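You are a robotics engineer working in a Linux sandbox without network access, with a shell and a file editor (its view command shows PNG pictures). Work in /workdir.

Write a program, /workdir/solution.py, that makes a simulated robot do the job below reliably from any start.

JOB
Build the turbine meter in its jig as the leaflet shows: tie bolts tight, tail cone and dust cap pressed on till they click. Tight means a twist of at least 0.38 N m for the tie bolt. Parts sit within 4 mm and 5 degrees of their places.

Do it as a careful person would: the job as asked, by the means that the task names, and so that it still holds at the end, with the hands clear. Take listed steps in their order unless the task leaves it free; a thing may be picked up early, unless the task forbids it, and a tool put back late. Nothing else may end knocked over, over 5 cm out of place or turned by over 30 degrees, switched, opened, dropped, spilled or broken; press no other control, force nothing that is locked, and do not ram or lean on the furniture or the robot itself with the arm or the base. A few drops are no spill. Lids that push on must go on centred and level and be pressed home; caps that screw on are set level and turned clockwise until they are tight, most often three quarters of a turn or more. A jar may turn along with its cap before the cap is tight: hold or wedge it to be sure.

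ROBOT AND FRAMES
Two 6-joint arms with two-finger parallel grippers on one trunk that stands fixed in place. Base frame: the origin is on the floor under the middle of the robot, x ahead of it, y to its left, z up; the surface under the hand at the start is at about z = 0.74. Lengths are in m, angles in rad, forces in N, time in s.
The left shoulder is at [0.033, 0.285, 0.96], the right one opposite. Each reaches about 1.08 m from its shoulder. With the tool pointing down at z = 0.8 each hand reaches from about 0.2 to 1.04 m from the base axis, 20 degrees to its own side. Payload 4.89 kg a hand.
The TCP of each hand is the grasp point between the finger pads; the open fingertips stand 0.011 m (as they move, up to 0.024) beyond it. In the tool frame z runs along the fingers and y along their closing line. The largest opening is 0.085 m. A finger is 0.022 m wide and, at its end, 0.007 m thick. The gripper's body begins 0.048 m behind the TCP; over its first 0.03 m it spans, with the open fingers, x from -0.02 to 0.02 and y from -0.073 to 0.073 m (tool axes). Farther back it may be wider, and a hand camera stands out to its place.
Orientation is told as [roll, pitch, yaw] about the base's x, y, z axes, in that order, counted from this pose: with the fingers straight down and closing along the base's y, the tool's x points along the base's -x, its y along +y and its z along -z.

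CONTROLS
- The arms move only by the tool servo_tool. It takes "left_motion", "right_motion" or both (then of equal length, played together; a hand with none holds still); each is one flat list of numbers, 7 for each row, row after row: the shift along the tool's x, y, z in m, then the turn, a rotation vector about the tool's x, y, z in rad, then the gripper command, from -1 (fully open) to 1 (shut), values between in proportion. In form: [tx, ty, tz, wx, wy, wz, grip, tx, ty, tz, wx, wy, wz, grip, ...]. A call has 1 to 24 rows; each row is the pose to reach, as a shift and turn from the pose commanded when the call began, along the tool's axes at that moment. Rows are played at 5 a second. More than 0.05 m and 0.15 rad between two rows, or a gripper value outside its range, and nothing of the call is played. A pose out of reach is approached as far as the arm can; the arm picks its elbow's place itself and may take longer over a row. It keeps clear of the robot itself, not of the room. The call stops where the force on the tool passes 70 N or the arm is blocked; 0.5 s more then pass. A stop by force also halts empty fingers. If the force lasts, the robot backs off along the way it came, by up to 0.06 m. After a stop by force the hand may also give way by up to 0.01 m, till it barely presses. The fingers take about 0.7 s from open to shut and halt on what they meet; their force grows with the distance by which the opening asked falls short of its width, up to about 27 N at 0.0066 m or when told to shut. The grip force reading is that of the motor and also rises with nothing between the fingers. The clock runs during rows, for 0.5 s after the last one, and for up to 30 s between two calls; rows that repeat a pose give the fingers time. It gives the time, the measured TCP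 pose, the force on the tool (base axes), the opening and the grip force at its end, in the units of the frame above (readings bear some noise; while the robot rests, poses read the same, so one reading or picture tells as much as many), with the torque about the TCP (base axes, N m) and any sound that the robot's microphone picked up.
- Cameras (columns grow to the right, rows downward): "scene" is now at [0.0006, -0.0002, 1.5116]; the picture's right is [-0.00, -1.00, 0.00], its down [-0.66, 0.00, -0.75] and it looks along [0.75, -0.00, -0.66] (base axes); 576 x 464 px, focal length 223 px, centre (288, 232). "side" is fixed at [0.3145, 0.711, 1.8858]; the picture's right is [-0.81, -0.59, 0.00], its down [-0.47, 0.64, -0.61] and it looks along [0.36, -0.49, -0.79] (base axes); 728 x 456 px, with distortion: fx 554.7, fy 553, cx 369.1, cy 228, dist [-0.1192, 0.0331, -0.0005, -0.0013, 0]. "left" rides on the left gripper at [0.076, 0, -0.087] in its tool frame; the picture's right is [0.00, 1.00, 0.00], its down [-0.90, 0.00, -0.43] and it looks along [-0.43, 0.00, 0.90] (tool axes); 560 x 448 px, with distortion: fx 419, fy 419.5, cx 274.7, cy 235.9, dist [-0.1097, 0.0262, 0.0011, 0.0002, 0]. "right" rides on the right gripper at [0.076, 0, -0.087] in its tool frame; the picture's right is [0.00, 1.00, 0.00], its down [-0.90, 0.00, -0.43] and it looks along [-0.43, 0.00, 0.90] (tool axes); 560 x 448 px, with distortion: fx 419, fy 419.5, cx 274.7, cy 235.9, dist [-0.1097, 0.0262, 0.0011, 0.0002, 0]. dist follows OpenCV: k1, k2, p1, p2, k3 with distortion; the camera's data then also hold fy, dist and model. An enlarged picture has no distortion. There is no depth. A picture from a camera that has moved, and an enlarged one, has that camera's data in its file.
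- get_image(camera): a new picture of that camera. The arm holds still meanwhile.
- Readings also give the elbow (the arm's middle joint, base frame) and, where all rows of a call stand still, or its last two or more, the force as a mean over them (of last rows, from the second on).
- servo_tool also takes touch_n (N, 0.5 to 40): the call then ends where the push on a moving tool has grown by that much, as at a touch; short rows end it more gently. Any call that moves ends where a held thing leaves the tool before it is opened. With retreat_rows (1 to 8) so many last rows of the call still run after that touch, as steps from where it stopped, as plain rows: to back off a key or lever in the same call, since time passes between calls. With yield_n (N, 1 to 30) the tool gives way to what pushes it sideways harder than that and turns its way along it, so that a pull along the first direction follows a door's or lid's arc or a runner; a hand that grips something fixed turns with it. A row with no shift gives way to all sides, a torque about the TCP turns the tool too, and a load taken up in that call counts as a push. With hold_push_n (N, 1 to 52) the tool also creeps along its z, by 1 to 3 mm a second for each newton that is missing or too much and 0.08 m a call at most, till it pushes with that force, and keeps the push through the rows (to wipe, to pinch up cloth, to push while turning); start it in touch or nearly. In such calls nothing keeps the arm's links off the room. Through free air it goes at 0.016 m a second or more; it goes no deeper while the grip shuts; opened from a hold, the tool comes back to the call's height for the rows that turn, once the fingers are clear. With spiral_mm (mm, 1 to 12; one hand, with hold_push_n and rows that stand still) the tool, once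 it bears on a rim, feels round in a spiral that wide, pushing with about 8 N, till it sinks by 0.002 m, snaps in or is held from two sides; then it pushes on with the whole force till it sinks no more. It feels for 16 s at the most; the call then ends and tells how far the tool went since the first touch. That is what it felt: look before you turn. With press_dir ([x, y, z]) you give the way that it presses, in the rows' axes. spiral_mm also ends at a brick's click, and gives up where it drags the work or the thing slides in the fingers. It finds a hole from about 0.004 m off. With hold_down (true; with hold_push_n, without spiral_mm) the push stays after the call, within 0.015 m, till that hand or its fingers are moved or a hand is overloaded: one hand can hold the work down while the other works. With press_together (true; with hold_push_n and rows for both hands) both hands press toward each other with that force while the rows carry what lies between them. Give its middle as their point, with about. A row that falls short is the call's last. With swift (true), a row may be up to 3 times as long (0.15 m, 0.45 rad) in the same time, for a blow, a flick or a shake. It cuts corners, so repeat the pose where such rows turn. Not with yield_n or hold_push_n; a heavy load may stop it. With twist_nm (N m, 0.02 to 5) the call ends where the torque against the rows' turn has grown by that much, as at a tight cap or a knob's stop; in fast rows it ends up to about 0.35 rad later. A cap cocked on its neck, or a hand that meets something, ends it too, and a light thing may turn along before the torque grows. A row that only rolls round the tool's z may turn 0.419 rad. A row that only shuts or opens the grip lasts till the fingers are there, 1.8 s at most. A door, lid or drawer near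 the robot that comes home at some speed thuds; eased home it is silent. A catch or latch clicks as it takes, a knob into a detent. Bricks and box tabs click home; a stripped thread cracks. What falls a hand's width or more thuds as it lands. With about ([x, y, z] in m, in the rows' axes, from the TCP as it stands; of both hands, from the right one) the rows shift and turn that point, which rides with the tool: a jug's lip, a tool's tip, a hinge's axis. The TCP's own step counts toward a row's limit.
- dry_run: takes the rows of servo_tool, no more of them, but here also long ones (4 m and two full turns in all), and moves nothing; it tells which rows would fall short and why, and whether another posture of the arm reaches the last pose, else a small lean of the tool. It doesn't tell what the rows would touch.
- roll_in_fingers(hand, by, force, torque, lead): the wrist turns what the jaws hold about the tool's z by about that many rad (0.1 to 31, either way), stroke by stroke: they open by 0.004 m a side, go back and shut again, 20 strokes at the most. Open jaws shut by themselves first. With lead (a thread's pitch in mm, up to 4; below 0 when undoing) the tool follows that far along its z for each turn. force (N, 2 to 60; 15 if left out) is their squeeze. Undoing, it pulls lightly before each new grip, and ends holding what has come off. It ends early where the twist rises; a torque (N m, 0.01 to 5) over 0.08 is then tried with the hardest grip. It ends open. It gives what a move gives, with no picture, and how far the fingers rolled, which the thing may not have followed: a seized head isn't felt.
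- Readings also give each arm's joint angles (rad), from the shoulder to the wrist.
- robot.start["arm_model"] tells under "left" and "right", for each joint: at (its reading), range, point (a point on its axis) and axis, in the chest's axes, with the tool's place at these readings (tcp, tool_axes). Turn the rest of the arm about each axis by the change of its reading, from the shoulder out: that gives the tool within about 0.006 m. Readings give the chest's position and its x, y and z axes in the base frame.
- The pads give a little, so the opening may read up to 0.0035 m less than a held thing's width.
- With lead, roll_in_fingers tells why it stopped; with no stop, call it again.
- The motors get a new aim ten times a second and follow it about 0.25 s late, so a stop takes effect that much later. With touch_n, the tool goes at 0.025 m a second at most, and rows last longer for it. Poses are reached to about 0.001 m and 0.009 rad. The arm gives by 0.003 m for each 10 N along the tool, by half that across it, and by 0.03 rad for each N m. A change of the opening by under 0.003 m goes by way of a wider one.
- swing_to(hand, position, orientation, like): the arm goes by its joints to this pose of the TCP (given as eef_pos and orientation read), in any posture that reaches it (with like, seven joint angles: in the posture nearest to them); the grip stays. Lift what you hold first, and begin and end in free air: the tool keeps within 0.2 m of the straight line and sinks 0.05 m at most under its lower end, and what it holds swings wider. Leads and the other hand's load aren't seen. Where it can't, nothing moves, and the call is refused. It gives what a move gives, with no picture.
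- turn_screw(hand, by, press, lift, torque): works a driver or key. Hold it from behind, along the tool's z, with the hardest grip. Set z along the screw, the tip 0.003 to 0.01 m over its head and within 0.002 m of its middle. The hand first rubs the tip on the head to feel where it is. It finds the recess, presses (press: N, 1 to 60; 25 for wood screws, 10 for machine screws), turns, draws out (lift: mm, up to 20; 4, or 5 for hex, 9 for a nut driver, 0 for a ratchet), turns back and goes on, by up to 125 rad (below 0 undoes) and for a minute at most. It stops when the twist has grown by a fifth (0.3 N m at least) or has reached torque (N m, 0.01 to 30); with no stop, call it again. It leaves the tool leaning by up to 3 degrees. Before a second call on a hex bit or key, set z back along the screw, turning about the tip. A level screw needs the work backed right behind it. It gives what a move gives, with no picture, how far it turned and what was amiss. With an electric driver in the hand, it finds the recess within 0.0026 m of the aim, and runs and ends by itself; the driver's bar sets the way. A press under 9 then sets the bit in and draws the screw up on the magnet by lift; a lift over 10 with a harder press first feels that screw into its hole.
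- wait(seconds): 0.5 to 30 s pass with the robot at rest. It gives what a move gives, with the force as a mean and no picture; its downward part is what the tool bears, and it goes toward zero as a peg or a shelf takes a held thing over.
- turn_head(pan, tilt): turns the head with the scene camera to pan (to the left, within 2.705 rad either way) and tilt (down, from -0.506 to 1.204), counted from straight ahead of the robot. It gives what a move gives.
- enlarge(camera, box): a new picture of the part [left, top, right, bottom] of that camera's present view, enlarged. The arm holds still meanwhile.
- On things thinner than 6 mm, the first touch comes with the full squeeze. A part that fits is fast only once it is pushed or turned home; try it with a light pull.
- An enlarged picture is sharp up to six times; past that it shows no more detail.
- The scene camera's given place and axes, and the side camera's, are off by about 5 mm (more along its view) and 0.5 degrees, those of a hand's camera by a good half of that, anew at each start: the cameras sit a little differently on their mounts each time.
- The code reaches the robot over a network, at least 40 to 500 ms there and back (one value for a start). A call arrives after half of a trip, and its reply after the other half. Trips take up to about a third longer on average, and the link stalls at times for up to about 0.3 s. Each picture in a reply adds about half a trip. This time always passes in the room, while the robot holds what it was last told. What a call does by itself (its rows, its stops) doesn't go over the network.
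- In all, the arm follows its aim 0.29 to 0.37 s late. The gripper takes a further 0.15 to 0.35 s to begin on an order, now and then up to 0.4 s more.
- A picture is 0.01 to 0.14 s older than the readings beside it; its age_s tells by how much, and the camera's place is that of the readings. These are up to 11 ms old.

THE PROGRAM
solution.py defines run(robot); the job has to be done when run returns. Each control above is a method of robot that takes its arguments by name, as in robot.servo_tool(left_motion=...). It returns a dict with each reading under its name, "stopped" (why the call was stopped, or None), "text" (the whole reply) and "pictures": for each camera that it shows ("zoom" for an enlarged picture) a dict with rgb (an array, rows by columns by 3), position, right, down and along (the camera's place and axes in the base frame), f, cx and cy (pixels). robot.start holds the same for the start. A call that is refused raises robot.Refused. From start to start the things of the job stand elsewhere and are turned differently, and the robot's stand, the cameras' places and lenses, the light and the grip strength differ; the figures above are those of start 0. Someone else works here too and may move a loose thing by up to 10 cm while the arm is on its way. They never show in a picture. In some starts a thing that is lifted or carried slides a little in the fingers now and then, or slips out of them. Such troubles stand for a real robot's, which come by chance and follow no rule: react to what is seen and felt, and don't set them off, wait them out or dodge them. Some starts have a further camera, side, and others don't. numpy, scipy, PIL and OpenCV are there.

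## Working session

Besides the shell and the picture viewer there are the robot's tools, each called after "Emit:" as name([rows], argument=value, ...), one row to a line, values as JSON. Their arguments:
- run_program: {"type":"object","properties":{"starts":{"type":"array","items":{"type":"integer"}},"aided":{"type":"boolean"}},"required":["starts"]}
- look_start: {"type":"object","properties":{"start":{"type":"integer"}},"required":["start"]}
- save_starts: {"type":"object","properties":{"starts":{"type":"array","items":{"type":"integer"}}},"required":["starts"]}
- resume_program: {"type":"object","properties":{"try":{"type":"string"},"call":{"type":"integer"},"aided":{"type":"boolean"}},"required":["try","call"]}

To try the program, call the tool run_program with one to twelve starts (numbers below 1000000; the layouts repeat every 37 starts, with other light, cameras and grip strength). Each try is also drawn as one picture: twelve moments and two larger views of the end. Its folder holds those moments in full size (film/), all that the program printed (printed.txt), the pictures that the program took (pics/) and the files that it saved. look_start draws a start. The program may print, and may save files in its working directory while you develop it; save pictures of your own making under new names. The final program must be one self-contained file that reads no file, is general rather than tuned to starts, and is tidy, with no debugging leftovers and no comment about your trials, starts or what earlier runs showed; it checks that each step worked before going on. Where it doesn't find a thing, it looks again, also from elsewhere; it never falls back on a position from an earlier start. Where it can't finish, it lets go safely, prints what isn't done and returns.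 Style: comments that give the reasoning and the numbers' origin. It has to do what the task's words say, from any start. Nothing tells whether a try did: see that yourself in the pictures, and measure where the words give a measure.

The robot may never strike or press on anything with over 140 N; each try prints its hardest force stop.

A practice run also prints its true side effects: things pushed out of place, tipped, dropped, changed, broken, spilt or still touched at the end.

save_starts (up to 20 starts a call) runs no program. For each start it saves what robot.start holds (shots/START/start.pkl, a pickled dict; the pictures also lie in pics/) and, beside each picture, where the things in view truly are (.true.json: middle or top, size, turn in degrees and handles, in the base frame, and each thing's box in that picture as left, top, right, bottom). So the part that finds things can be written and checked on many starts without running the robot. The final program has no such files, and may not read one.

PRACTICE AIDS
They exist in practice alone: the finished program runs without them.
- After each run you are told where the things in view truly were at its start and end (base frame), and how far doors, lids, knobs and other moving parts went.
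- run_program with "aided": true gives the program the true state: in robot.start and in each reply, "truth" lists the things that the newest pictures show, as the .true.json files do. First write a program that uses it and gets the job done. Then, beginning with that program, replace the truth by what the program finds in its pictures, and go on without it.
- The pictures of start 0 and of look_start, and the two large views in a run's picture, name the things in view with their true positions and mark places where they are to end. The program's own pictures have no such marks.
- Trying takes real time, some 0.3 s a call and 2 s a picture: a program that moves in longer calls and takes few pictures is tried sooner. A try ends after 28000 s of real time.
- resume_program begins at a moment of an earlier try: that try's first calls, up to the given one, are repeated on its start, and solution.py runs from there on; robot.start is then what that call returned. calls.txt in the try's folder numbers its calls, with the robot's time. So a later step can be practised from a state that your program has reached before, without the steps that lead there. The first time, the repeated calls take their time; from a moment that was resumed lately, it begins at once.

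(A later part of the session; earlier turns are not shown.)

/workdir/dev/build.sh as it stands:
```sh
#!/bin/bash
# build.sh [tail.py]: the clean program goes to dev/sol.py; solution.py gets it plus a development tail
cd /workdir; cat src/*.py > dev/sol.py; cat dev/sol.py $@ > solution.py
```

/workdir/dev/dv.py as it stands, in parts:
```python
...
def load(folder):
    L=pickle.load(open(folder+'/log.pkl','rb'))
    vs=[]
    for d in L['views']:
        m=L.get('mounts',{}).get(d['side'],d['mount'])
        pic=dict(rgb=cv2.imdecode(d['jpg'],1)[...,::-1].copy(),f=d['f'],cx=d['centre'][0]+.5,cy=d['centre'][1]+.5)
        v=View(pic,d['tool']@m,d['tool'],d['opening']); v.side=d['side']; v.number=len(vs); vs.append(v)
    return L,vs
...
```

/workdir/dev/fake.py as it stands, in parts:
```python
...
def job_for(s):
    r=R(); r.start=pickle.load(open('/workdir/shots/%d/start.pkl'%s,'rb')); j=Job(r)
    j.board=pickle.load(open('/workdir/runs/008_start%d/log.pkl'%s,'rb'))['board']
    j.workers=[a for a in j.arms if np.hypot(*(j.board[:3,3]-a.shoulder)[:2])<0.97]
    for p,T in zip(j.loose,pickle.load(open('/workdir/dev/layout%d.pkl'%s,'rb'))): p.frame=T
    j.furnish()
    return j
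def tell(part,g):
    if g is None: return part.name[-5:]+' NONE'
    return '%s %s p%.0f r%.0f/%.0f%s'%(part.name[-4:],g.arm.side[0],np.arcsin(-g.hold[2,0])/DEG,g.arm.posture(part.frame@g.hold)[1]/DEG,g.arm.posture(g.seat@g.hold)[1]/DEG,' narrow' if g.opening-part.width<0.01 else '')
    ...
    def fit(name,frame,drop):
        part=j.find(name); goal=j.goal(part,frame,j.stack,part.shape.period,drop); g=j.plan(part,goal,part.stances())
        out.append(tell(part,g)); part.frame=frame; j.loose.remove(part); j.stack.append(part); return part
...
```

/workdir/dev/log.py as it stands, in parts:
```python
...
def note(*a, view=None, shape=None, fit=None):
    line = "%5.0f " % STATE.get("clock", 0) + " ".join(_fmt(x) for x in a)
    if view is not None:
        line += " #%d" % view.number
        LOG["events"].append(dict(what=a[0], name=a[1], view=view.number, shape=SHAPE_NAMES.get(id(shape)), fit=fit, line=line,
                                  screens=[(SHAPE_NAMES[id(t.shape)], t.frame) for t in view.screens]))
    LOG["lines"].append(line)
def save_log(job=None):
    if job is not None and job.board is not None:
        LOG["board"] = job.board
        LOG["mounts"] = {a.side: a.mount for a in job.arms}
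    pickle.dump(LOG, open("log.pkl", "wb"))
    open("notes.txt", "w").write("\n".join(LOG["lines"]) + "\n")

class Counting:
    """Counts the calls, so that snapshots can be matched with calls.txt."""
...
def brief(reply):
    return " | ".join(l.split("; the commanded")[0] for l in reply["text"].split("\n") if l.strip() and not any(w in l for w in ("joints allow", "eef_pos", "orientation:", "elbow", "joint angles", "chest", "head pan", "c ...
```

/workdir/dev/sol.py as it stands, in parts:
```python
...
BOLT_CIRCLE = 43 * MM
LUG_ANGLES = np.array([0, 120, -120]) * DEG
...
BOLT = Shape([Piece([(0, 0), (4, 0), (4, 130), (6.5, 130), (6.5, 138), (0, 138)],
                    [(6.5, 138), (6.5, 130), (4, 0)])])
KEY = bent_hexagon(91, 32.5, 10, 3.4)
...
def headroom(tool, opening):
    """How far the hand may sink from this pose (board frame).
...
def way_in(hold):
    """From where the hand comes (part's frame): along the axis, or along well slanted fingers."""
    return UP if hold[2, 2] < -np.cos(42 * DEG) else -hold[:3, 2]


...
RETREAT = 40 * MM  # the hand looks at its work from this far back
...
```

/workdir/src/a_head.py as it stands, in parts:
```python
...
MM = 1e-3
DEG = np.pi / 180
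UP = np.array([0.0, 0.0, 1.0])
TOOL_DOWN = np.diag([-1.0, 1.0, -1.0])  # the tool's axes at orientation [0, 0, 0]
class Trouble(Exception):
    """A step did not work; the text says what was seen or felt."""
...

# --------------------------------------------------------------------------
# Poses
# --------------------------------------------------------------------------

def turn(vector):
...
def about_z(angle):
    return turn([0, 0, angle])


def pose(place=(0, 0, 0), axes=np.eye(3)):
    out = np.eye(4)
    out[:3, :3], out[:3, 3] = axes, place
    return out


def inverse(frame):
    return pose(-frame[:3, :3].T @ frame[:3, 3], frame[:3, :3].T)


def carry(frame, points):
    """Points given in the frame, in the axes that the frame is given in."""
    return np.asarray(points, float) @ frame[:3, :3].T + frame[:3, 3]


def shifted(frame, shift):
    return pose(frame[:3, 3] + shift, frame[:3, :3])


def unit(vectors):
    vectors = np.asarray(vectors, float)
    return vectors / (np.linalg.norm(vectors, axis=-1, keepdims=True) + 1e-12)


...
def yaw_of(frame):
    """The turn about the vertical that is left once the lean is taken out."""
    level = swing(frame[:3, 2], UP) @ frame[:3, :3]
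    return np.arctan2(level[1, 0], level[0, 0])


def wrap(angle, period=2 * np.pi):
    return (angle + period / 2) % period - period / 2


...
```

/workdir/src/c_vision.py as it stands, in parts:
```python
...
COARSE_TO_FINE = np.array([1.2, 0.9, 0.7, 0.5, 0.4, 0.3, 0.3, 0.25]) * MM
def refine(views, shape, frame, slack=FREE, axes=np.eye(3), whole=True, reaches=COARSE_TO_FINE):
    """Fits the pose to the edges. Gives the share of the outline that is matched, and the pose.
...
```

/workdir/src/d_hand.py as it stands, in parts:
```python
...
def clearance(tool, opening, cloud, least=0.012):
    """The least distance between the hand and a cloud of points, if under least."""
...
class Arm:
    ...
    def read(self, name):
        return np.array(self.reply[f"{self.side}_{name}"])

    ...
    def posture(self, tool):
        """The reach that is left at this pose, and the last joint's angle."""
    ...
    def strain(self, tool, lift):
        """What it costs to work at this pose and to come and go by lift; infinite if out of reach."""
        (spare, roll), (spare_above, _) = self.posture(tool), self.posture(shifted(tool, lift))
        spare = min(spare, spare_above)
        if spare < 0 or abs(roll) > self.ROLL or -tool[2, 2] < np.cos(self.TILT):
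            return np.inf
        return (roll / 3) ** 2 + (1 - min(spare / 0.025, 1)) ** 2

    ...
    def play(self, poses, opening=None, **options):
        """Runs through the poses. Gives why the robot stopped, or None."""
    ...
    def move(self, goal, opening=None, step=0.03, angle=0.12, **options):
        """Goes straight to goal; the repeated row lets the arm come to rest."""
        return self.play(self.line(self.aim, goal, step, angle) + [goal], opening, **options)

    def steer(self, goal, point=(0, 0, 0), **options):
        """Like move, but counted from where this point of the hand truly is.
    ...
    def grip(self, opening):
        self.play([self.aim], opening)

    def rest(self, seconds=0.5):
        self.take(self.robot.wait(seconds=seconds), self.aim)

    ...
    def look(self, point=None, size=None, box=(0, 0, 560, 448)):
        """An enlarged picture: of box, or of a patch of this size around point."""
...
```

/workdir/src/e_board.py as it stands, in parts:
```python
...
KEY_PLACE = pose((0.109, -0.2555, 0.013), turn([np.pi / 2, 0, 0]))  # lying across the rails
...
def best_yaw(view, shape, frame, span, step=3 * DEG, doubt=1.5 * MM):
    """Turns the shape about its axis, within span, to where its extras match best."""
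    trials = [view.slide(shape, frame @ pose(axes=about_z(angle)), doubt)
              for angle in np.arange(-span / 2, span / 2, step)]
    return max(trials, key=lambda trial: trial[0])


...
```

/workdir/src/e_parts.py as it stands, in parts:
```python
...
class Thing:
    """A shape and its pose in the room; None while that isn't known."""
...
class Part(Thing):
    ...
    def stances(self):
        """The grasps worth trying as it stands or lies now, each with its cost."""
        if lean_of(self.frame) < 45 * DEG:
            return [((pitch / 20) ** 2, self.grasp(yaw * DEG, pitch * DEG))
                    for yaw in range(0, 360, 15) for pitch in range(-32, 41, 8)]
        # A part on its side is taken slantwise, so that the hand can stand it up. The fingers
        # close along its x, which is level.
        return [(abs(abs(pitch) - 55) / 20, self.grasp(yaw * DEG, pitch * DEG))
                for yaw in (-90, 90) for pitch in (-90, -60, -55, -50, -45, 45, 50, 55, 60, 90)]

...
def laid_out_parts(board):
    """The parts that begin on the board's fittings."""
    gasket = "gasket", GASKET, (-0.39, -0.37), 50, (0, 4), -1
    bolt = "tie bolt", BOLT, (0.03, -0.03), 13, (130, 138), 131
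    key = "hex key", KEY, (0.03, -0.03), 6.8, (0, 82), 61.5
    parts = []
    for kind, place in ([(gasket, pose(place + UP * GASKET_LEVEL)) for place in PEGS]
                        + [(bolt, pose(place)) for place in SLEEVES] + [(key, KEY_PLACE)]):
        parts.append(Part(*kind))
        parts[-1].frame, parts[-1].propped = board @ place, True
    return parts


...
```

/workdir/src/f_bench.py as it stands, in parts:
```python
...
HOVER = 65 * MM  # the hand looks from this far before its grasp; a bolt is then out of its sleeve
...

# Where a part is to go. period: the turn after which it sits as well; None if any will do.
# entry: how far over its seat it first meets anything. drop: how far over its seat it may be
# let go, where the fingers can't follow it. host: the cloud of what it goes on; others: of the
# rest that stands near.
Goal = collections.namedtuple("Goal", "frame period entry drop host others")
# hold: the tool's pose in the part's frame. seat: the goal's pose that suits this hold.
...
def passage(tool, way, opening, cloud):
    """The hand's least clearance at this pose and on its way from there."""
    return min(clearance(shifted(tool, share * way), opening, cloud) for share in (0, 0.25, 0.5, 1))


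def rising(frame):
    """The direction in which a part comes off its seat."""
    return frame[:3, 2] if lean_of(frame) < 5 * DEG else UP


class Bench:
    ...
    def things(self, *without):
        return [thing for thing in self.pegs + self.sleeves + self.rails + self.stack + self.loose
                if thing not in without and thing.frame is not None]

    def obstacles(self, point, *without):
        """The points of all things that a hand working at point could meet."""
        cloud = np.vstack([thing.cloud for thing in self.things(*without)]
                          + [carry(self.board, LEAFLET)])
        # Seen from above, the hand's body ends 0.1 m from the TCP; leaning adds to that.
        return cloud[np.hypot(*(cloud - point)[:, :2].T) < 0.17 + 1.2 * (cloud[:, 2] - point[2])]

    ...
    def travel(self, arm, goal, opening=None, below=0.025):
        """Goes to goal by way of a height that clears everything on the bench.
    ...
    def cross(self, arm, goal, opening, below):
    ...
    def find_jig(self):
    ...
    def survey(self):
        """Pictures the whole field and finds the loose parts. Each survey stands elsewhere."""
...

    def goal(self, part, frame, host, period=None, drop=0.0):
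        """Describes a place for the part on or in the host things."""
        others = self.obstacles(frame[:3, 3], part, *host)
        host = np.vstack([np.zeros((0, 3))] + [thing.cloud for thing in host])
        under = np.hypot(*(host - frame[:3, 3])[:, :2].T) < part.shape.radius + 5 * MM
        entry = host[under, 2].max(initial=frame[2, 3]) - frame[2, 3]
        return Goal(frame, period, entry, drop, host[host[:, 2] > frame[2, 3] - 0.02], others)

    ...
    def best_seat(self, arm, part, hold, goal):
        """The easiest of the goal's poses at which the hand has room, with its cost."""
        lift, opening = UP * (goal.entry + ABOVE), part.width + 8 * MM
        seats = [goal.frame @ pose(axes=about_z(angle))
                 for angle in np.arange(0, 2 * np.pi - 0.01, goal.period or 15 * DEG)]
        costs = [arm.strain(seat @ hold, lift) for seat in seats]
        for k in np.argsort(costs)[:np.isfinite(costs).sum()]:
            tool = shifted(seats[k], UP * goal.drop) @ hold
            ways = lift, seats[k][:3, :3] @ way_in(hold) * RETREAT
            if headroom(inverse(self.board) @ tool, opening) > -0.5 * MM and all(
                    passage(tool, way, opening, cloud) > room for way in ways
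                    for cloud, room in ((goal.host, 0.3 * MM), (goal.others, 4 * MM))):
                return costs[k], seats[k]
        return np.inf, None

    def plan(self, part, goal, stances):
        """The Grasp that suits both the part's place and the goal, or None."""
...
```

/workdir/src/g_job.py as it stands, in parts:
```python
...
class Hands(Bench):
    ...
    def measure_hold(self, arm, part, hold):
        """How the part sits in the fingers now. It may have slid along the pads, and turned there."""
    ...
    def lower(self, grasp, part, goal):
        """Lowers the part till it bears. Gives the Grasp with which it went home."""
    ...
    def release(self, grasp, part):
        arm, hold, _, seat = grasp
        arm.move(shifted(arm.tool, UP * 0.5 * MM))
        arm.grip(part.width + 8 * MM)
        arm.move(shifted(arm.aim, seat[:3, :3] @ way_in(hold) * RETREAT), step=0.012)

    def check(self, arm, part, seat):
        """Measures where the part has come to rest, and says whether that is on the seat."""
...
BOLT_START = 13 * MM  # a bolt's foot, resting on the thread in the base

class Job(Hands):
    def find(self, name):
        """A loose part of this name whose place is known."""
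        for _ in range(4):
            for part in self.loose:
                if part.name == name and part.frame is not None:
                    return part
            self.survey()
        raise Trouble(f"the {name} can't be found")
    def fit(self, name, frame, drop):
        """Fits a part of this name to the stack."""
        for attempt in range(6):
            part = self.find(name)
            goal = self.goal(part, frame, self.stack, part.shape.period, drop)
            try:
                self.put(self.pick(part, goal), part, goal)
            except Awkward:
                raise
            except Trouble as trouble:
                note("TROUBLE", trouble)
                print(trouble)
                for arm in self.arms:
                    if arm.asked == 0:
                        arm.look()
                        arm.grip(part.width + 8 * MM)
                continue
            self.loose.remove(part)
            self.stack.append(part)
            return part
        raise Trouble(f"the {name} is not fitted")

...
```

```bash
cd /workdir; cat dev/dv.py dev/ev.py dev/k1.py dev/mont.py; ls runs; ls runs/013*
```

```text
import sys,pickle,time,glob,json,os; sys.path.insert(0,'/workdir/dev')
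import sol; from sol import *
from mont import mont
np.set_printoptions(suppress=True,precision=2,linewidth=170)
def overlay(v,items,k=1,whole=True):
    im=cv2.resize(v.rgb[...,::-1],None,fx=k,fy=k,interpolation=cv2.INTER_CUBIC).copy()
    for shape,T in items:
        P,uv,n=v.outline(shape,T,whole)
        if not len(P): continue
        d,ok=v.nearest_edges(uv,n,max(1.5,0.25e-3*v.scale(P.mean(0))))
        for u,o in zip((uv+0.5)*k-0.5,ok): cv2.circle(im,(int(round(u[0]*16)),int(round(u[1]*16))),14,(0,255,0) if o else (255,0,255),-1,cv2.LINE_AA,4)
    return im
def show(T): return '%s lean %.1f yaw %.1f'%(T[:3,3]*1000,lean_of(T)/DEG,yaw_of(T)/DEG)

def load(folder):
    L=pickle.load(open(folder+'/log.pkl','rb'))
    vs=[]
    for d in L['views']:
        m=L.get('mounts',{}).get(d['side'],d['mount'])
        pic=dict(rgb=cv2.imdecode(d['jpg'],1)[...,::-1].copy(),f=d['f'],cx=d['centre'][0]+.5,cy=d['centre'][1]+.5)
        v=View(pic,d['tool']@m,d['tool'],d['opening']); v.side=d['side']; v.number=len(vs); vs.append(v)
    return L,vs
def truth(start): 
    out={}
    for f in glob.glob('/workdir/shots/%d/pics/*.true.json'%(start%37)):
        for t in json.load(open(f))['things']: out[(t['name'],tuple(t['centre']))]=t
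    return list(out.values())
from dv import *
def events(folder,numbers,out='/workdir/pics/m.png',cols=3,scale=0.8):
    L,vs=load(folder); ims=[]
    for n in numbers:
        v=vs[n]; e=[e for e in L['events'] if e['view']==n]
        if e:
            e=e[-1]; v.screens=[Thing(getattr(sol,s),f) for s,f in e['screens']]
            im=overlay(v,[(getattr(sol,e['shape']),e['fit'])]) if e['shape'] else v.rgb[...,::-1].copy(); cv2.putText(im,e['line'][:60],(2,14),0,.5,(0,255,255))
        else: im=v.rgb[...,::-1].copy()
        ims.append(im)
    mont(ims,min(cols,len(ims)),out,scale)
if __name__=='__main__': events('/workdir/runs/'+sys.argv[1],[int(x) for x in sys.argv[2:]])
from dv import *
L,vs=load('/workdir/runs/013_start10'); V=vs[7:]; B=L['board']
def key(Lz,Lx,R,c=3.46):
    path=[(0,0,z,0) for z in np.linspace(0,Lz-R,5)[:-1]]+[(R-R*np.cos(a),0,Lz-R+R*np.sin(a),a) for a in np.linspace(0,np.pi/2,4)]+[(Lx,0,Lz,np.pi/2)]
    hexes=[np.array(p[:3])+np.array([[c*np.cos(t),c*np.sin(t),0] for t in np.arange(7)*60*DEG])@turn([0,p[3],0]).T for p in path]
    lines=[[a[k],b[k]] for a,b in zip(hexes,hexes[1:]) for k in range(6)]+[[h[k],h[k+1]] for h in (hexes[0],hexes[-1]) for k in range(6)]
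    hull=[Piece(tube(0,3,0,np.linalg.norm(np.subtract(b[:3],a[:3]))),[],a[:3],turn([0,(a[3]+b[3])/2,0])) for a,b in zip(path,path[1:])]
    s=Shape([Piece(tube(0,1,1,Lz-R),[])],lines=lines,hull=hull); return s
T=B@pose((0.1086,-0.2555,0.0135),np.array([[1,0,0],[0,0,-1],[0,1,0.]]))
def ev(p):
    S=key(*p); m,F=refine(V,S,T,(0.01,0.01,0.01,.02,.02,.02))
    e=[]
    for v in V:
        G=refine([v],S,F,[0.2*MM]*3+[1e-4]*3,reaches=[.3e-3]*3)[1]
        P,uv,n=v.outline(S,G); d,ok=v.nearest_edges(uv,n,0.4e-3*v.scale(P[0])); e.append(np.mean(np.where(ok,np.exp(-(d/v.scale(P[0])/0.12e-3)**2),0)))
    print(p,'%.3f'%np.mean(e),(inverse(B)@F)[:3,3]*1000,turn_vector(F@inverse(T))/DEG); return S,F
for p in [(91.5,33,9),(91,33,9),(92,33,9),(91.5,33,10),(91.5,33,11),(91.5,33,12),(91.5,32,10),(91.5,34,10),(91.5,33,10,3.3),(91.5,33,10,3.2)]: ev(p)
S,F=ev((91.5,33,10,3.35))
mont([(255*(overlay(v,[(S,F)],2)/255.)**0.6).astype(np.uint8)[100:800] for v in (V[0],V[1],V[3],V[4])],2,'/workdir/pics/m.png',0.75)
for v,z in ((V[2],),(V[3],)) if 0 else (): pass
for v,px in ((V[2],[(365,175),(365,230),(10,175),(10,230)]),(V[3],[(64,142),(450,142),(64,197),(450,197)])):
    print(carry(inverse(B),v.on_level(np.array(px,float),B[2,3]+0.0105))*1000)
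import sys,cv2,numpy as np
def mont(files,cols,out,scale=1.0,label=True):
    ims=[cv2.imread(f) if isinstance(f,str) else f for f in files]
    h=max(i.shape[0] for i in ims); w=max(i.shape[1] for i in ims)
    rows=-(-len(ims)//cols)
    M=np.zeros((rows*h,cols*w,3),np.uint8)
    for k,i in enumerate(ims):
        i=i.copy()
        if label and isinstance(files[k],str): cv2.putText(i,'/'.join(files[k].split('/')[-3::2]),(4,16),0,0.5,(0,255,255),1)
        M[k//cols*h:k//cols*h+i.shape[0],k%cols*w:k%cols*w+i.shape[1]]=i
    if scale!=1: M=cv2.resize(M,None,fx=scale,fy=scale,interpolation=cv2.INTER_AREA)
    cv2.imwrite(out,M)
if __name__=='__main__':
    mont(sys.argv[4:],int(sys.argv[2]),sys.argv[1],float(sys.argv[3]))
002_start0
003_start0
004_start0
005_start0
006_start0
007_start0
007_start37
008_start0
008_start1
008_start10
008_start11
008_start2
008_start3
008_start4
008_start5
008_start6
008_start7
008_start8
008_start9
009_start0
009_start3
009_start8
010_start0
011_start0
011_start10
011_start3
012_start10
012_start3
013_start10
calls.txt
film
film.png
log.pkl
notes.txt
pics
printed.txt
solution.py
```

View /workdir/runs/009_start0/film.png

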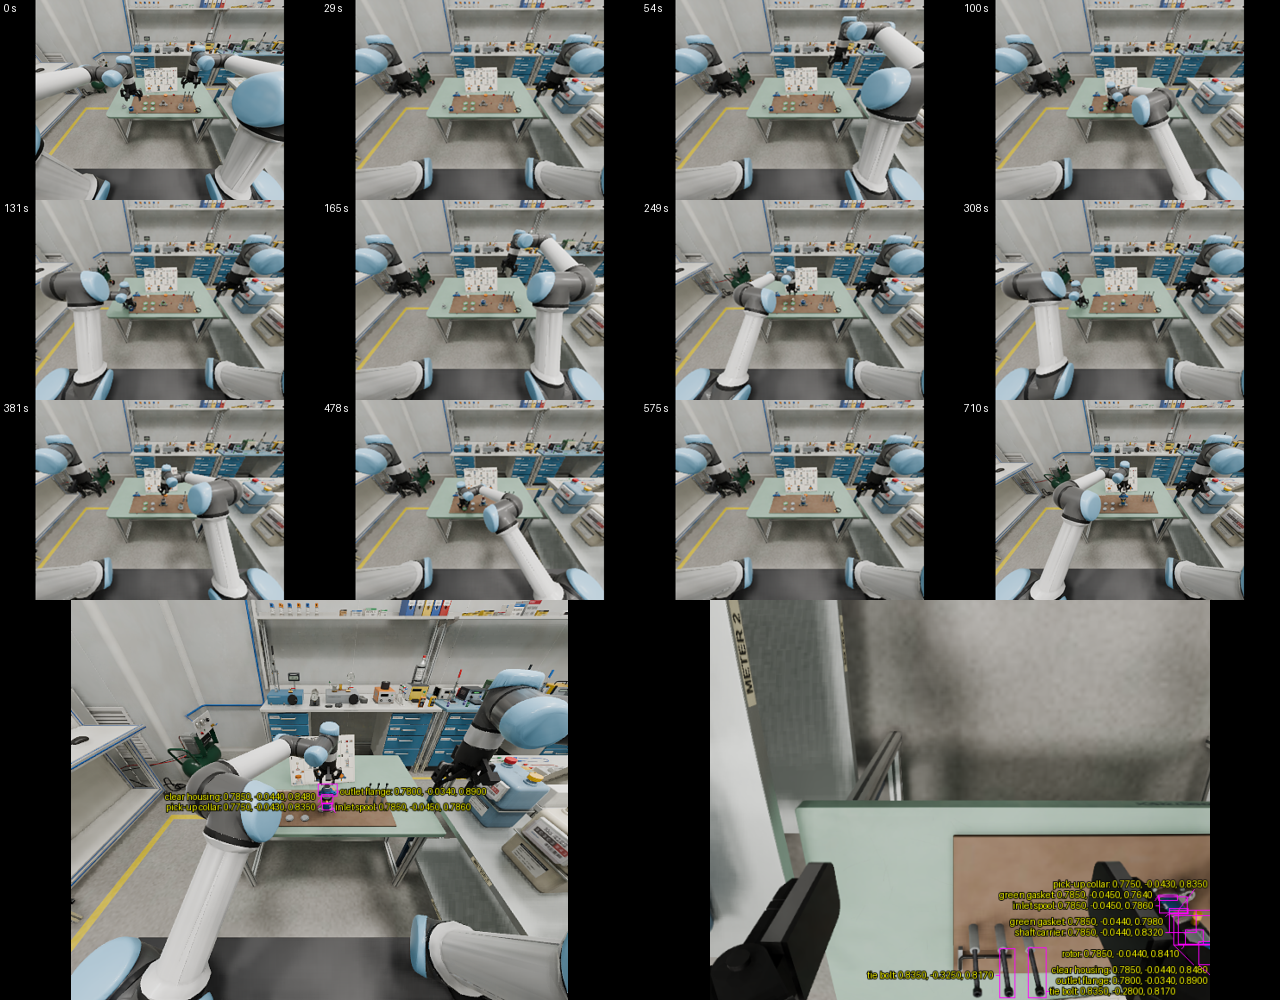

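```bash
cd /workdir; python3 - <<'E'
import pickle
for s in range(12):
    r=pickle.load(open('shots/%d/start.pkl'%s,'rb')); print(s,r['left_eef_pos'],r['right_eef_pos'])
E
cat runs/009_start0/notes.txt 2>/dev/null | tail -30; ls runs/009_start0
```

```text
0 [0.5278, 0.1891, 1.0455] [0.6542, -0.2448, 1.0681]
1 [0.5741, 0.2779, 1.0295] [0.3988, -0.5929, 0.9985]
2 [0.5431, 0.138, 1.0864] [0.5532, -0.3033, 1.0505]
3 [0.5586, -0.0449, 1.0597] [0.2083, -0.9119, 1.0267]
4 [0.5105, 0.3167, 1.0247] [0.5549, -0.2157, 0.992]
5 [0.6767, 0.3619, 1.0453] [0.6001, -0.2159, 1.0153]
6 [0.5511, 0.2496, 1.0478] [0.5463, -0.1247, 1.0664]
7 [0.6919, 0.2243, 0.9898] [0.6247, -0.2229, 1.0122]
8 [0.6179, 0.4862, 1.0367] [0.548, -0.1175, 1.0667]
9 [0.6212, 0.3743, 1.0879] [0.6241, -0.2075, 1.0925]
10 [0.664, 0.2779, 1.0545] [0.6107, -0.2313, 1.0669]
11 [0.6204, 0.2603, 1.0925] [0.5342, -0.1697, 1.0769]
  580 locate pick-up collar 0.46 (690.2 -412.6 744.0 l7.5 y105) -0.60 7.54 #78
  580 plan pick-up collar right 73.00 [0.30 -0.26] (689.8 -415.5 766.2 l7.5 y-30)
  584 locate pick-up collar 0.39 (692.5 -410.3 744.3 l8.2 y2) 1.61 8.21 #79
  596 survey outlet flange 0.51 (952.5 283.3 748.1 l0.0 y-0)
  596 survey dust cap 0.74 (938.4 -77.0 748.1 l0.0 y-0)
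  596 survey pick-up collar 0.31 (689.8 -409.7 748.1 l0.0 y108)
  596 plan pick-up collar right 73.00 [0.29 -0.27] (689.8 -409.7 769.9 l0.0 y-27)
  615 locate pick-up collar 0.76 (690.0 -410.0 748.1 l0.0 y108) 0.45 1.42 #88
  620 down [0.44 0.50 0.05] None
  622 grip 58.50 [0.00 0.20 -0.70]
  629 hold pick-up collar 0.75 [-0.80 -0.04 0.55] [-0.34 -2.18 0.38] #89
  632 aim [0.03 0.48 53.52]
  642 lowered [0.70 0.81 -0.18] [-0.50 0.70 3.30] None None
  646 check pick-up collar 0.68 [0.86 0.94 -0.67] 1.04 0.71 [0.86 1.70 79.50] 0.30 #90
  646 plan gasket left 64.00 [0.15 -0.09] (787.3 155.1 777.2 l0.0 y-15)
  657 locate gasket 0.99 (787.1 154.9 756.8 l0.0 y-0) -0.80 0.20 #91
  661 down [-0.06 -0.51 0.11] None
  663 grip 48.50 [-0.80 0.40 0.00]
  668 hold gasket 0.92 [-0.10 0.04 -0.73] [-1.54 -0.05 0.10] #92
  672 aim [0.05 -0.47 13.53]
  675 lowered [0.12 -0.04 0.03] [0.90 0.90 5.20] None None
  679 check gasket 0.97 [-0.02 0.30 0.22] 0.11 0.97 [0.28 1.30 120.00] -0.00 #93
  679 plan outlet flange left 54.00 [0.05 0.00] (951.8 283.3 787.8 l8.0 y-0)
  684 locate outlet flange 0.79 (951.9 284.1 748.1 l0.0 y-1) -0.11 0.09 #94
  690 down [-0.23 0.19 -0.04] None
  693 grip 39.90 [0.10 -0.20 -0.30]
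  699 hold outlet flange 0.73 [0.08 0.03 -0.14] [0.08 0.25 -0.04] #95
  703 aim [0.03 0.04 9.33]
  705 lowered [0.51 0.44 -0.07] [0.40 -0.40 3.60] None None
  710 check outlet flange 0.79 [0.05 0.62 0.01] 0.13 0.79 [0.28 1.71 124.00] 0.45 #96
calls.txt
film
film.png
log.pkl
notes.txt
pics
printed.txt
solution.py
```

```bash
cd /workdir; dev/build.sh dev/log.py; cd dev; export OMP_NUM_THREADS=1 OPENBLAS_NUM_THREADS=1; cat > r1.py <<'E'
from fake import *
for s in range(12):
    j=job_for(s); out=[]
    for a in LUG_ANGLES:
        p=carry(j.board,about_z(a)@[0.043,0,0.151+0.008+0.084])
        out.append('/'.join('%4.0f'%(1000*(arm.posture(pose(p,TOOL_DOWN))[0]+arm.SPARE)) for arm in j.arms))
    p=carry(j.board,[0.05,-0.235,0.084+0.06])
    print(s,j.board[:3,3].round(3),'%.0f'%(yaw_of(j.board)/DEG),out,'sleeve',[round(1000*arm.posture(pose(p,TOOL_DOWN))[0]) for arm in j.arms])
r=pickle.load(open('/workdir/shots/0/start.pkl','rb'))
m=r['arm_model']['left']
for k,v in m.items(): print(k, v if not isinstance(v,list) else '\n'+'\n'.join(str(x) for x in v))
E
python3 r1.py
```

```text
0 [ 0.79 -0.04  0.75] -0 [' -17/  24', '  54/  62', '  15/  95'] sleeve [-141, 113]
1 [0.83 0.01 0.75] 0 [' -35/ -40', '  36/  -3', '   2/  31'] sleeve [-147, 55]
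2 [ 0.83 -0.1   0.75] -0 [' -83/   0', ' -11/  42', ' -51/  70'] sleeve [-211, 72]
3 [ 0.59 -0.52  0.75] -45 ['-230/ 280', '-161/ 307', '-180/ 344'] sleeve [-302, 390]
4 [0.83 0.01 0.75] 0 [' -35/ -40', '  36/  -4', '   1/  31'] sleeve [-147, 55]
5 [0.83 0.01 0.75] -0 [' -35/ -40', '  36/  -4', '   2/  31'] sleeve [-147, 55]
6 [ 0.79 -0.04  0.75] -0 [' -17/  24', '  54/  61', '  15/  95'] sleeve [-141, 113]
7 [ 0.79 -0.04  0.75] 0 [' -17/  24', '  54/  61', '  15/  94'] sleeve [-141, 113]
8 [0.83 0.01 0.75] -0 [' -36/ -40', '  35/  -4', '   1/  31'] sleeve [-146, 55]
9 [0.83 0.01 0.75] -0 [' -35/ -40', '  35/  -4', '   1/  31'] sleeve [-146, 55]
10 [ 0.79 -0.1   0.75] 0 [' -42/  44', '  29/  84', ' -13/ 114'] sleeve [-175, 120]
11 [ 0.79 -0.14  0.75] -0 [' -70/  61', '   1/ 105', ' -44/ 130'] sleeve [-210, 124]
at 
0.19879
0.05707
0.0
1.76348
1.82055
1.5708
0.19879
range 
[-2.96706, 2.96706]
[-1.65806, 1.95477]
[0.0, 0.0]
[0.03491, 2.86234]
[-1.15192, 4.76475]
[-2.96706, 2.96706]
[-3.05433, 3.05433]
point 
[0.06, 0.42, 0.0]
[0.0328, 0.2847, 0.0]
[0.0328, 0.2847, 0.0]
[0.0824, 0.4084, 0.4243]
[0.4547, 0.3334, 0.3274]
[0.4297, 0.2089, 0.3274]
[0.5277, 0.1891, 0.2274]
axis 
[0.0, 0.0, -1.0]
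[0.1974, 0.9803, 0.0]
[0.0, 0.0, 0.0]
[0.1974, 0.9803, 0.0]
[-0.1974, -0.9803, 0.0]
[0.9803, -0.1974, 0.0]
[0.0, 0.0001, 1.0]
slides 
False
False
False
False
False
False
False
tcp 
0.5277
0.1891
0.0854
tool_axes 
[-1.0, 0.0, 0.0]
[0.0, 1.0, -0.0001]
[0.0, -0.0001, -1.0]
```

```bash
cd /workdir; python3 - <<'E'
import re
s=open('src/g_job.py').read()
i=s.index('\n\n# --------------------------------------------------------------------------\n# The job')
open('src/g_hands.py','w').write(s[:i]); open('src/i_job.py','w').write(s[i:].replace('class Job(Hands)','class Job(Tightening)'))
import os; os.remove('src/g_job.py')
s=open('src/f_bench.py').read()
s=s.replace('''# Where a part is to go. period: the turn after which it sits as well; None if any will do.
# entry: how far over its seat it first meets anything. drop: how far over its seat it may be
# let go, where the fingers can't follow it. host: the cloud of what it goes on; others: of the
# rest that stands near.
Goal = collections.namedtuple("Goal", "frame period entry drop host others")''','''# Where a part is to go. seats: its poses there, which differ only by a turn about the axis.
# entry: how far over its seat it first meets anything. drop: how far over its seat it may be
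# let go, where the fingers can't follow it. host: the cloud of what it goes on; others: of the
# rest that stands near.
Goal = collections.namedtuple("Goal", "seats entry drop host others")''')
s=s.replace('''    def goal(self, part, frame, host, period=None, drop=0.0):
        """Describes a place for the part on or in the host things."""
        others =''','''    def goal(self, part, seats, host, drop=0.0):
        """Describes a place for the part on or in the host things."""
        frame = seats[0]
        others =''')
s=s.replace('Goal(frame, period, entry, drop,','Goal(seats, entry, drop,')
s=s.replace('''        seats = [goal.frame @ pose(axes=about_z(angle))
                 for angle in np.arange(0, 2 * np.pi - 0.01, goal.period or 15 * DEG)]
''','''        seats = goal.seats
''')
s=s.replace('''def rising(frame):''','''def turns(frame, period=None):
    """The poses in which a shape of this period looks the same; a choice of them if it is round."""
    return [spun(frame, angle) for angle in np.arange(0, 2 * np.pi - 0.01, period or 15 * DEG)]


def rising(frame):''')
open('src/f_bench.py','w').write(s)
s=open('src/a_head.py').read()
s=s.replace('''def unit(vectors):''','''def spun(frame, angle):
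    """The frame, turned about its own z."""
    return frame @ pose(axes=about_z(angle))


def unit(vectors):''')
open('src/a_head.py','w').write(s)
s=open('src/e_board.py').read()
s=s.replace('frame @ pose(axes=about_z(angle))','spun(frame, angle)')
open('src/e_board.py','w').write(s)
s=open('src/i_job.py').read()
s=s.replace('self.goal(part, frame, self.stack, part.shape.period, drop)','self.goal(part, turns(frame, part.shape.period), self.stack, drop)')
open('src/i_job.py','w').write(s)
s=open('src/e_parts.py').read()
s=s.replace('(0, 82), 61.5','(0, 82), 63')
s=s.replace('''        # A part on its side is taken slantwise, so that the hand can stand it up. The fingers
        # close along its x, which is level.
        return''','''        return self.side_stances()

    def side_stances(self):
        """Slanting grasps, in which the hand can stand the part up or lay it down.

        The fingers close along the part's x, which is level both ways.
        """
        return''')
open('src/e_parts.py','w').write(s)
E
cat > src/h_key.py <<'E'


# --------------------------------------------------------------------------
# The hex key
# --------------------------------------------------------------------------

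SLANT = 30 * DEG
FLAT = 60 * DEG


class Tightening(Hands):
    def arc(self, arm, hold, head):
        """The longest clockwise stroke that the hand can make with the key on this bolt head.

        Gives the angle at which it starts, and its length.
        """
        cloud, step = self.obstacles(head[:3, 3]), 5 * DEG
        best, first = (0.0, 0.0), None
        for angle in np.arange(0, -4 * np.pi, -step):
            tool = spun(head, angle) @ hold
            if arm.strain(tool, UP * 0.015) < 1.2 and clearance(tool, 6 * MM, cloud) > 0.01:
                first = angle if first is None else first
                best = max(best, (first, first - angle), key=lambda each: each[1])
            else:
                first = None
        return best

    def take_key(self, key, heads):
        """Takes the key off its rails, stands it in an empty sleeve and takes it by its bend."""
        hold = key.grasp(np.pi, SLANT)
        arm = max(self.workers, key=lambda each: min(
            [each.posture(self.sleeves[1].frame @ pose((0, 0, 0.15), TOOL_DOWN))[0] + 0.15]
            + [self.arc(each, hold, head)[1] / 100 for head in heads]))
        for sleeve in (self.sleeves[1], self.sleeves[0], self.sleeves[2]):
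            cloud = self.obstacles(sleeve.frame[:3, 3], key, sleeve)
            seats = [seat for seat in turns(sleeve.frame) if arm.strain(seat @ hold, UP * HOVER) < 0.8
                     and passage(seat @ hold, UP * HOVER, 0.02, cloud) > 6 * MM]
            goal = seats and self.goal(key, seats, [sleeve])
            if goal and self.plan(key, goal, key.side_stances()):
                break
        else:
            raise Trouble("the key can't be stood in a sleeve")
        stood = self.put(self.pick(key, goal, key.side_stances()), key, goal)
        back = self.goal(key, [stood.seat], [sleeve])
        workers, self.workers = self.workers, [arm]
        grasp = self.pick(key, back, [(0, hold)])
        self.workers = workers
        return grasp, back

    def return_key(self, grasp, key, back):
        self.put(grasp, key, back)
        goal = self.goal(key, [self.board @ KEY_PLACE], self.rails)
        self.put(self.pick(key, goal, key.side_stances()), key, goal)
E
cat > dev/t5.py <<'E'

STARTS = {0.5278: 0, 0.5741: 1, 0.5431: 2, 0.5586: 3, 0.5105: 4, 0.6767: 5, 0.5511: 6, 0.6919: 7, 0.6179: 8, 0.6212: 9, 0.664: 10, 0.6204: 11}
def which(robot):
    x = robot.start["left_eef_pos"][0]
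    return STARTS[min(STARTS, key=lambda k: abs(k - x))]

def bare_bolt(job, angle):
    """Set a bolt in the bare base and start it by the fingers."""
    bolt = job.find("tie bolt")
    frame = job.board @ pose(about_z(angle) @ [BOLT_CIRCLE, 0, BOLT_START])
    goal = job.goal(bolt, turns(frame), job.stack, 3 * MM)
    stances = [(abs(p - 24) / 8, bolt.grasp(y * DEG, p * DEG)) for y in range(0, 360, 15) for p in (24,)]
    grasp = job.lower(job.pick(bolt, goal, stances), bolt, goal)
    arm, hold, _, seat = grasp
    job.loose.remove(bolt)
    first, length = job.arc(arm, hold, seat)
    first = first - 2 * np.pi * np.floor(first / (2 * np.pi))
    note("finger arc", first / DEG, length / DEG)
    now, last = 0.0, max(first - length, -2.0)
    first = min(first, 2.0)
    down = [float(x) for x in -hold[2, :3]]
    for k in range(3):
        base = shifted(seat, UP * ((arm.tool @ inverse(hold))[2, 3] - seat[2, 3]))
        arm.aim = spun(base, now) @ hold
        arm.play([spun(base, a) @ hold for a in np.linspace(now, last, 2 + int((now - last) / 0.1))[1:]], hold_push_n=3, press_dir=down)
        note("finger", (inverse(job.board) @ arm.tool @ inverse(hold)), arm.force, brief(arm.reply))
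        if k == 2: break
        arm.aim = arm.tool
        arm.grip(0.021)
        base = shifted(seat, UP * ((arm.tool @ inverse(hold))[2, 3] - seat[2, 3]))
        arm.play([spun(base, a) @ hold for a in np.linspace(last, first, 2 + int((first - last) / 0.12))[1:]])
        arm.steer(spun(base, first) @ hold)
        arm.grip(0)
        now = first
    seat = spun(shifted(seat, UP * ((arm.tool @ inverse(hold))[2, 3] - seat[2, 3])), last)
    arm.aim = arm.tool
    job.release(grasp._replace(seat=seat), bolt)
    job.check(arm, bolt, seat)
    job.stack.append(bolt)
    return bolt

def twist(arm, tip):
    return (arm.read("moment") + np.cross(arm.tool[:3, 3] - tip, arm.force))[2]

def tip_look(job, arm, key, hold, bolt):
    tip = (arm.tool @ inverse(hold))[:3, 3]
    view = arm.look(tip - UP * 4 * MM, 0.035)
    return view

def key_test(job, s, bolt):
    key = job.find("hex key")
    head = pose(carry(bolt.frame, UP * 0.138))
    grasp, back = job.take_key(key, [head])
    arm, hold = grasp.arm, grasp.hold
    first, length = job.arc(arm, hold, head)
    stroke = FLAT * int((length - 6 * DEG) / FLAT) + 6 * DEG
    if s == 10: stroke = 126 * DEG
    first -= (length - stroke) / 2
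    note("arc", arm.side, first / DEG, length / DEG, stroke / DEG)
    def at(angle, z): return spun(shifted(head, UP * z), angle) @ hold
    def tip(): return (arm.tool @ inverse(hold))[:3, 3]
    def orbit(a, b, z, step): return [at(x, z) for x in np.linspace(a, b, 2 + int(abs(b - a) / step))[1:]]
    def measure():
        nonlocal hold
        hold = job.measure_hold(arm, key, hold)
        view = tip_look(job, arm, key, hold, bolt)
        guess = view.tool @ inverse(hold)
        m, frame = refine([view], KEY, guess, (2 * MM, 2 * MM, 0.01 * MM, 1e-4, 1e-4, 1e-4))
        note("tip", "key", m, view.tool[:3, :3].T @ (frame - guess)[:3, 3] / MM, view=view, shape=KEY, fit=frame)
        hold = inverse(frame) @ view.tool
        view.screens = [Thing(KEY, frame)]
        return view
    job.travel(arm, at(first - stroke, 0.012), below=0.09)
    v1 = measure()
    arm.play(orbit(first - stroke, first - stroke + 100 * DEG, 0.012, 0.12))
    arm.move(arm.aim)
    v2 = measure()
    m, frame = refine([v1, v2], BOLT, bolt.frame, (2 * MM, 2 * MM, 2 * MM, 1e-4, 1e-4, 1e-4), whole=False)
    note("head", "bolt", m, (frame - bolt.frame)[:3, 3] / MM, inverse(job.board) @ frame, view=v2, shape=BOLT, fit=frame)
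    head = pose(carry(frame, UP * 0.138))
    arm.play(orbit(first - stroke + 100 * DEG, first, 0.012, 0.12))
    down = [float(x) for x in -hold[2, :3]]
    def set_on(angle, off=(0, 0, 0)):
        for _ in range(3):
            arm.steer(shifted(at(angle, 1.5 * MM), off), inverse(hold)[:3, 3], step=0.004)
            error = tip() - head[:3, 3] - off
            if np.hypot(*error[:2]) < 0.3 * MM: break
        arm.steer(shifted(at(angle, -6 * MM), off), inverse(hold)[:3, 3], step=0.7 * MM, touch_n=3)
        note("set", error[:2] / MM, (tip() - head[:3, 3]) / MM, arm.force, brief(arm.reply))
    def drive(a, b, step, off=(0, 0, 0), **options):
        z = tip()[2] - head[2, 3]
        arm.aim = shifted(at(a, z), off)
        stopped = arm.play([shifted(t, off) for t in orbit(a, b, z, step)], hold_push_n=4, press_dir=down, **options)
        angle = a + wrap(yaw_of(arm.tool @ inverse(hold)) - (a + b) / 2) + (b - a) / 2
        note("drive", (a - angle) / DEG, (tip() - head[:3, 3]) / MM, arm.force, twist(arm, tip()), arm.opening / MM, brief(arm.reply))
        return angle, stopped
    def lift(a, b):
        arm.aim = arm.tool
        z = tip()[2] - head[2, 3]
        arm.play([shifted(arm.tool, UP * (7 * MM - z) * f) for f in (0.5, 1, 1)] + orbit(a, b, 7 * MM, 0.14))
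    tight = False
    for k in range(26):
        set_on(first)
        if k < 2: note("look", "set", view=tip_look(job, arm, key, hold, bolt))
        angle, stopped = drive(first, first - stroke, 0.1, twist_nm=0.2)
        if k < 2: note("look", "driven", view=tip_look(job, arm, key, hold, bolt))
        if stopped:
            for _ in range(8):
                arm.rest(1.0)
                note("rest", twist(arm, tip()), arm.force, arm.opening / MM, arm.read("grasp_force"), yaw_of(arm.tool @ inverse(hold)) / DEG)
                if abs(twist(arm, tip())) > 0.6: break
                angle, _ = drive(angle, angle - 3 * DEG, 0.02)
            note("look", "tight", view=tip_look(job, arm, key, hold, bolt))
            angle, _ = drive(angle, angle + 8 * DEG, 0.03)
            tight = True
        lift(angle, first)
        if tight or k % 3 == 0:
            arm.move(arm.aim)
            view = measure()
        head = shifted(head, -UP * (first - angle) * 1.25 * MM / (2 * np.pi) * (k > 0 or 0.7))
        if tight or k % 3 == 0:
            m, frame = refine([view], BOLT, shifted(head, -UP * 0.138), (0.01 * MM, 0.01 * MM, 4 * MM, 1e-4, 1e-4, 1e-4), whole=False, reaches=np.r_[2 * MM, COARSE_TO_FINE])
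            note("headz", "bolt", m, (frame[2, 3] + 0.138 - head[2, 3]) / MM, inverse(job.board) @ frame, view=view, shape=BOLT, fit=frame)
            if m > 0.5: head = pose(carry(frame, UP * 0.138))
        if tight: break
        if k == 5 and frame[2, 3] - job.board[2, 3] > 0.0115: break
    # capture range
    for off in ((0, 0, 0), (0.6, 0, 0), (0, 1.0, 0), (-1.5, 0, 0)):
        off = np.array(off) * MM
        note("offset", off / MM)
        set_on(first, off)
        angle, stopped = drive(first, first - 90 * DEG, 0.07, off, twist_nm=0.12)
        lift(angle, first)
    arm.move(at(first, 0.03))
    job.return_key(grasp._replace(hold=hold), key, back)
    return tight

def run(robot):
    job = Job(Counting(robot))
    s = which(robot)
    try:
        job.find_jig()
        job.survey()
        job.loose[15], job.loose[16] = job.loose[16], job.loose[15]
        bolt = bare_bolt(job, 0.0)
        job.sleeves[0], job.sleeves[2] = job.sleeves[1], job.sleeves[1]
        print(key_test(job, s, bolt))
    except Exception:
        import traceback; print(traceback.format_exc()[-300:])
    finally:
        save_log(job)
E
dev/build.sh dev/log.py dev/t5.py; cd dev; export OMP_NUM_THREADS=1 OPENBLAS_NUM_THREADS=1; sed -i 's/j.goal(part,frame,j.stack,part.shape.period,drop)/j.goal(part,turns(frame,part.shape.period),j.stack,drop)/' fake.py; cat > r2.py <<'E'
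from fake import *
for s in (0,1,3,10,2):
    j=job_for(s); key=j.find('hex key'); hold=key.grasp(np.pi,SLANT)
    t0=time.time()
    heads=[j.board@pose(about_z(a)@[0.043,0,0.151]) for a in LUG_ANGLES]
    print(s,[[np.round(np.array(j.arc(arm,hold,h))/DEG)[1] for h in heads] for arm in j.workers],'%.1fs'%(time.time()-t0))
    print([p.name for p in j.loose[14:]])
    del j.loose[16]
    def pick(part,goal,st=None):
        g=j.plan(part,goal,st); print('  ',tell(part,g),len(goal.seats)); return g
    def put(g,part,goal): part.frame=g.seat; return g
    j.pick,j.put=pick,put
    try:
        g,back=j.take_key(key,heads); j.return_key(g,key,back)
    except Exception as e: print('  ',repr(e))
E
python3 r2.py
```

```text
0 [[np.float64(150.0), np.float64(210.0), np.float64(175.0)], [np.float64(185.0), np.float64(215.0), np.float64(240.0)]] 0.4s
['gasket', 'tie bolt', 'tie bolt', 'tie bolt', 'hex key']
   Trouble("the key can't be stood in a sleeve")
1 [[np.float64(140.0), np.float64(190.0), np.float64(170.0)], [np.float64(135.0), np.float64(160.0), np.float64(190.0)]] 0.5s
['gasket', 'tie bolt', 'tie bolt', 'tie bolt', 'hex key']
   Trouble("the key can't be stood in a sleeve")
3 [[np.float64(300.0), np.float64(300.0), np.float64(295.0)]] 0.5s
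['gasket', 'tie bolt', 'tie bolt', 'tie bolt', 'hex key']
   Trouble("the key can't be stood in a sleeve")
10 [[np.float64(130.0), np.float64(185.0), np.float64(155.0)], [np.float64(200.0), np.float64(230.0), np.float64(260.0)]] 0.7s
['gasket', 'tie bolt', 'tie bolt', 'tie bolt', 'hex key']
   Trouble("the key can't be stood in a sleeve")
2 [[np.float64(95.0), np.float64(155.0), np.float64(120.0)], [np.float64(165.0), np.float64(195.0), np.float64(220.0)]] 0.6s
['gasket', 'tie bolt', 'tie bolt', 'tie bolt', 'hex key']
   Trouble("the key can't be stood in a sleeve")
```

```bash
cd /workdir/dev; export OMP_NUM_THREADS=1 OPENBLAS_NUM_THREADS=1; sed -i 's/del j.loose\[16\]/del j.loose[15:18]/; /print(\[p.name/d; s/\[\[np.round(np.array(j.arc(arm,hold,h))\/DEG)\[1\]/[[round(j.arc(arm,hold,h)[1]\/DEG)/; s/(0,1,3,10,2)/range(12)/' r2.py; python3 r2.py | paste -sd' ' | sed 's/ \([0-9]* \[\[\)/\n\1/g'
```

```text
0 [[150, 210, 175], [185, 215, 240]] 0.6s     key r p55 r-71/2 18     key r p30 r-98/-98 1     key r p55 r2/-71 1
1 [[140, 190, 170], [135, 160, 190]] 0.6s     key r p55 r-75/-1 14     key r p30 r-101/-101 1     key r p55 r-1/-75 1
2 [[95, 155, 120], [165, 195, 220]] 0.6s     key r p60 r-71/4 15     key r p30 r-93/-93 1     key r p55 r5/-68 1
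3 [[300, 300, 295]] 0.5s     key r p55 r-55/-3 19     key r p30 r-110/-110 1    x key NONE 1    AttributeError("'NoneType' object has no attribute 'seat'")
4 [[135, 190, 170], [135, 160, 190]] 0.7s     key r p55 r-75/-1 14     key r p30 r-101/-101 1     key r p55 r-1/-75 1
5 [[140, 190, 170], [135, 160, 190]] 0.6s     key r p55 r-76/-1 14     key r p30 r-101/-101 1     key r p55 r-1/-76 1
6 [[150, 205, 175], [185, 215, 240]] 0.6s     key r p55 r-71/2 18     key r p30 r-98/-98 1     key r p55 r2/-71 1
7 [[150, 210, 175], [185, 215, 240]] 0.6s     key r p55 r-71/-10 18     key r p30 r-114/-114 1     key r p55 r-10/-71 1
8 [[140, 190, 165], [135, 160, 190]] 0.6s     key r p55 r-76/-1 14     key r p30 r-101/-101 1     key r p55 r-1/-76 1
9 [[140, 190, 170], [135, 160, 190]] 0.6s     key r p55 r-76/-1 14     key r p30 r-101/-101 1     key r p55 r-1/-76 1
10 [[130, 185, 155], [200, 230, 260]] 0.6s     key r p55 r-67/5 17     key r p30 r-93/-93 1     key r p55 r5/-67 1
11 [[105, 170, 130], [215, 250, 280]] 0.7s     key r p55 r-63/8 18     key r p30 r-89/-89 1     key r p55 r8/-63 1
```

```bash
cd /workdir/dev; export OMP_NUM_THREADS=1 OPENBLAS_NUM_THREADS=1; cat > r3.py <<'E'
from fake import *
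j=job_for(3); key=j.find('hex key'); del j.loose[15:18]
goal=j.goal(key,[j.board@KEY_PLACE],j.rails); seat=goal.seats[0]; arm=j.workers[0]
for c,hold in key.side_stances():
    tool=seat@hold; op=key.width+8*MM
    print(round(c,2),'%.0f'%(np.arcsin(-hold[2,0])/DEG),hold[:3,3]*1e3,arm.strain(tool,UP*.03),'%.1f'%(1e3*headroom(inverse(j.board)@tool,op)),[round(1e3*passage(tool,w,op,c),1) for w in (UP*.02,seat[:3,:3]@way_in(hold)*RETREAT) for c in (goal.host,goal.others)]) if arm.strain(tool,UP*.03)<9 else 0
for t in j.things(): 
    p=carry(inverse(j.board),t.frame[:3,3])
    if p[1]<-0.2: print(getattr(t,'name',''),p*1e3)
E
python3 r3.py
```

```text
0.5 45 [-0.   13.59 83.66] 0.07602987436376286 0.4 [np.float64(4.4), np.float64(12.0), np.float64(4.4), np.float64(12.0)]
0.25 50 [-0.   15.33 82.39] 0.08878866205588491 1.5 [np.float64(5.5), np.float64(12.0), np.float64(5.5), np.float64(12.0)]
0.0 55 [-0.   16.97 80.98] 0.10158241420607667 2.6 [np.float64(6.5), np.float64(12.0), np.float64(6.5), np.float64(12.0)]
0.25 60 [-0.   18.47 79.44] 0.1143214114596339 3.7 [np.float64(7.3), np.float64(11.5), np.float64(7.3), np.float64(11.5)]
1.75 90 [-0.   24.21 68.  ] 0.18810731613491338 11.7 [np.float64(9.4), np.float64(11.4), np.float64(9.4), np.float64(11.4)]
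1.75 -90 [ 0.   24.21 68.  ] 0.376362799815405 11.7 [np.float64(9.4), np.float64(11.4), np.float64(9.4), np.float64(11.4)]
0.25 -60 [ 0.   18.47 79.44] 0.5027987811502337 3.7 [np.float64(7.3), np.float64(11.5), np.float64(7.3), np.float64(11.5)]
0.0 -55 [ 0.   16.97 80.98] 0.5306795978958716 2.6 [np.float64(6.5), np.float64(12.0), np.float64(6.5), np.float64(12.0)]
0.25 -50 [ 0.   15.33 82.39] 0.5613355339531045 1.5 [np.float64(5.5), np.float64(12.0), np.float64(5.5), np.float64(12.0)]
0.5 -45 [ 0.   13.59 83.66] 0.5951542324920128 0.4 [np.float64(4.4), np.float64(12.0), np.float64(4.4), np.float64(12.0)]
 [  50. -235.    0.]
 [  50. -280.    0.]
 [  50. -325.    0.]
 [ 123.3 -267.4    0. ]
 [ 123.3 -346.4    0. ]
dust cap [  -7.27 -292.78   -0.  ]
clear housing [   2.79 -440.86   -8.  ]
pick-up collar [-121.38 -340.52   -0.  ]
hex key [ 109.  -255.5   13. ]
```

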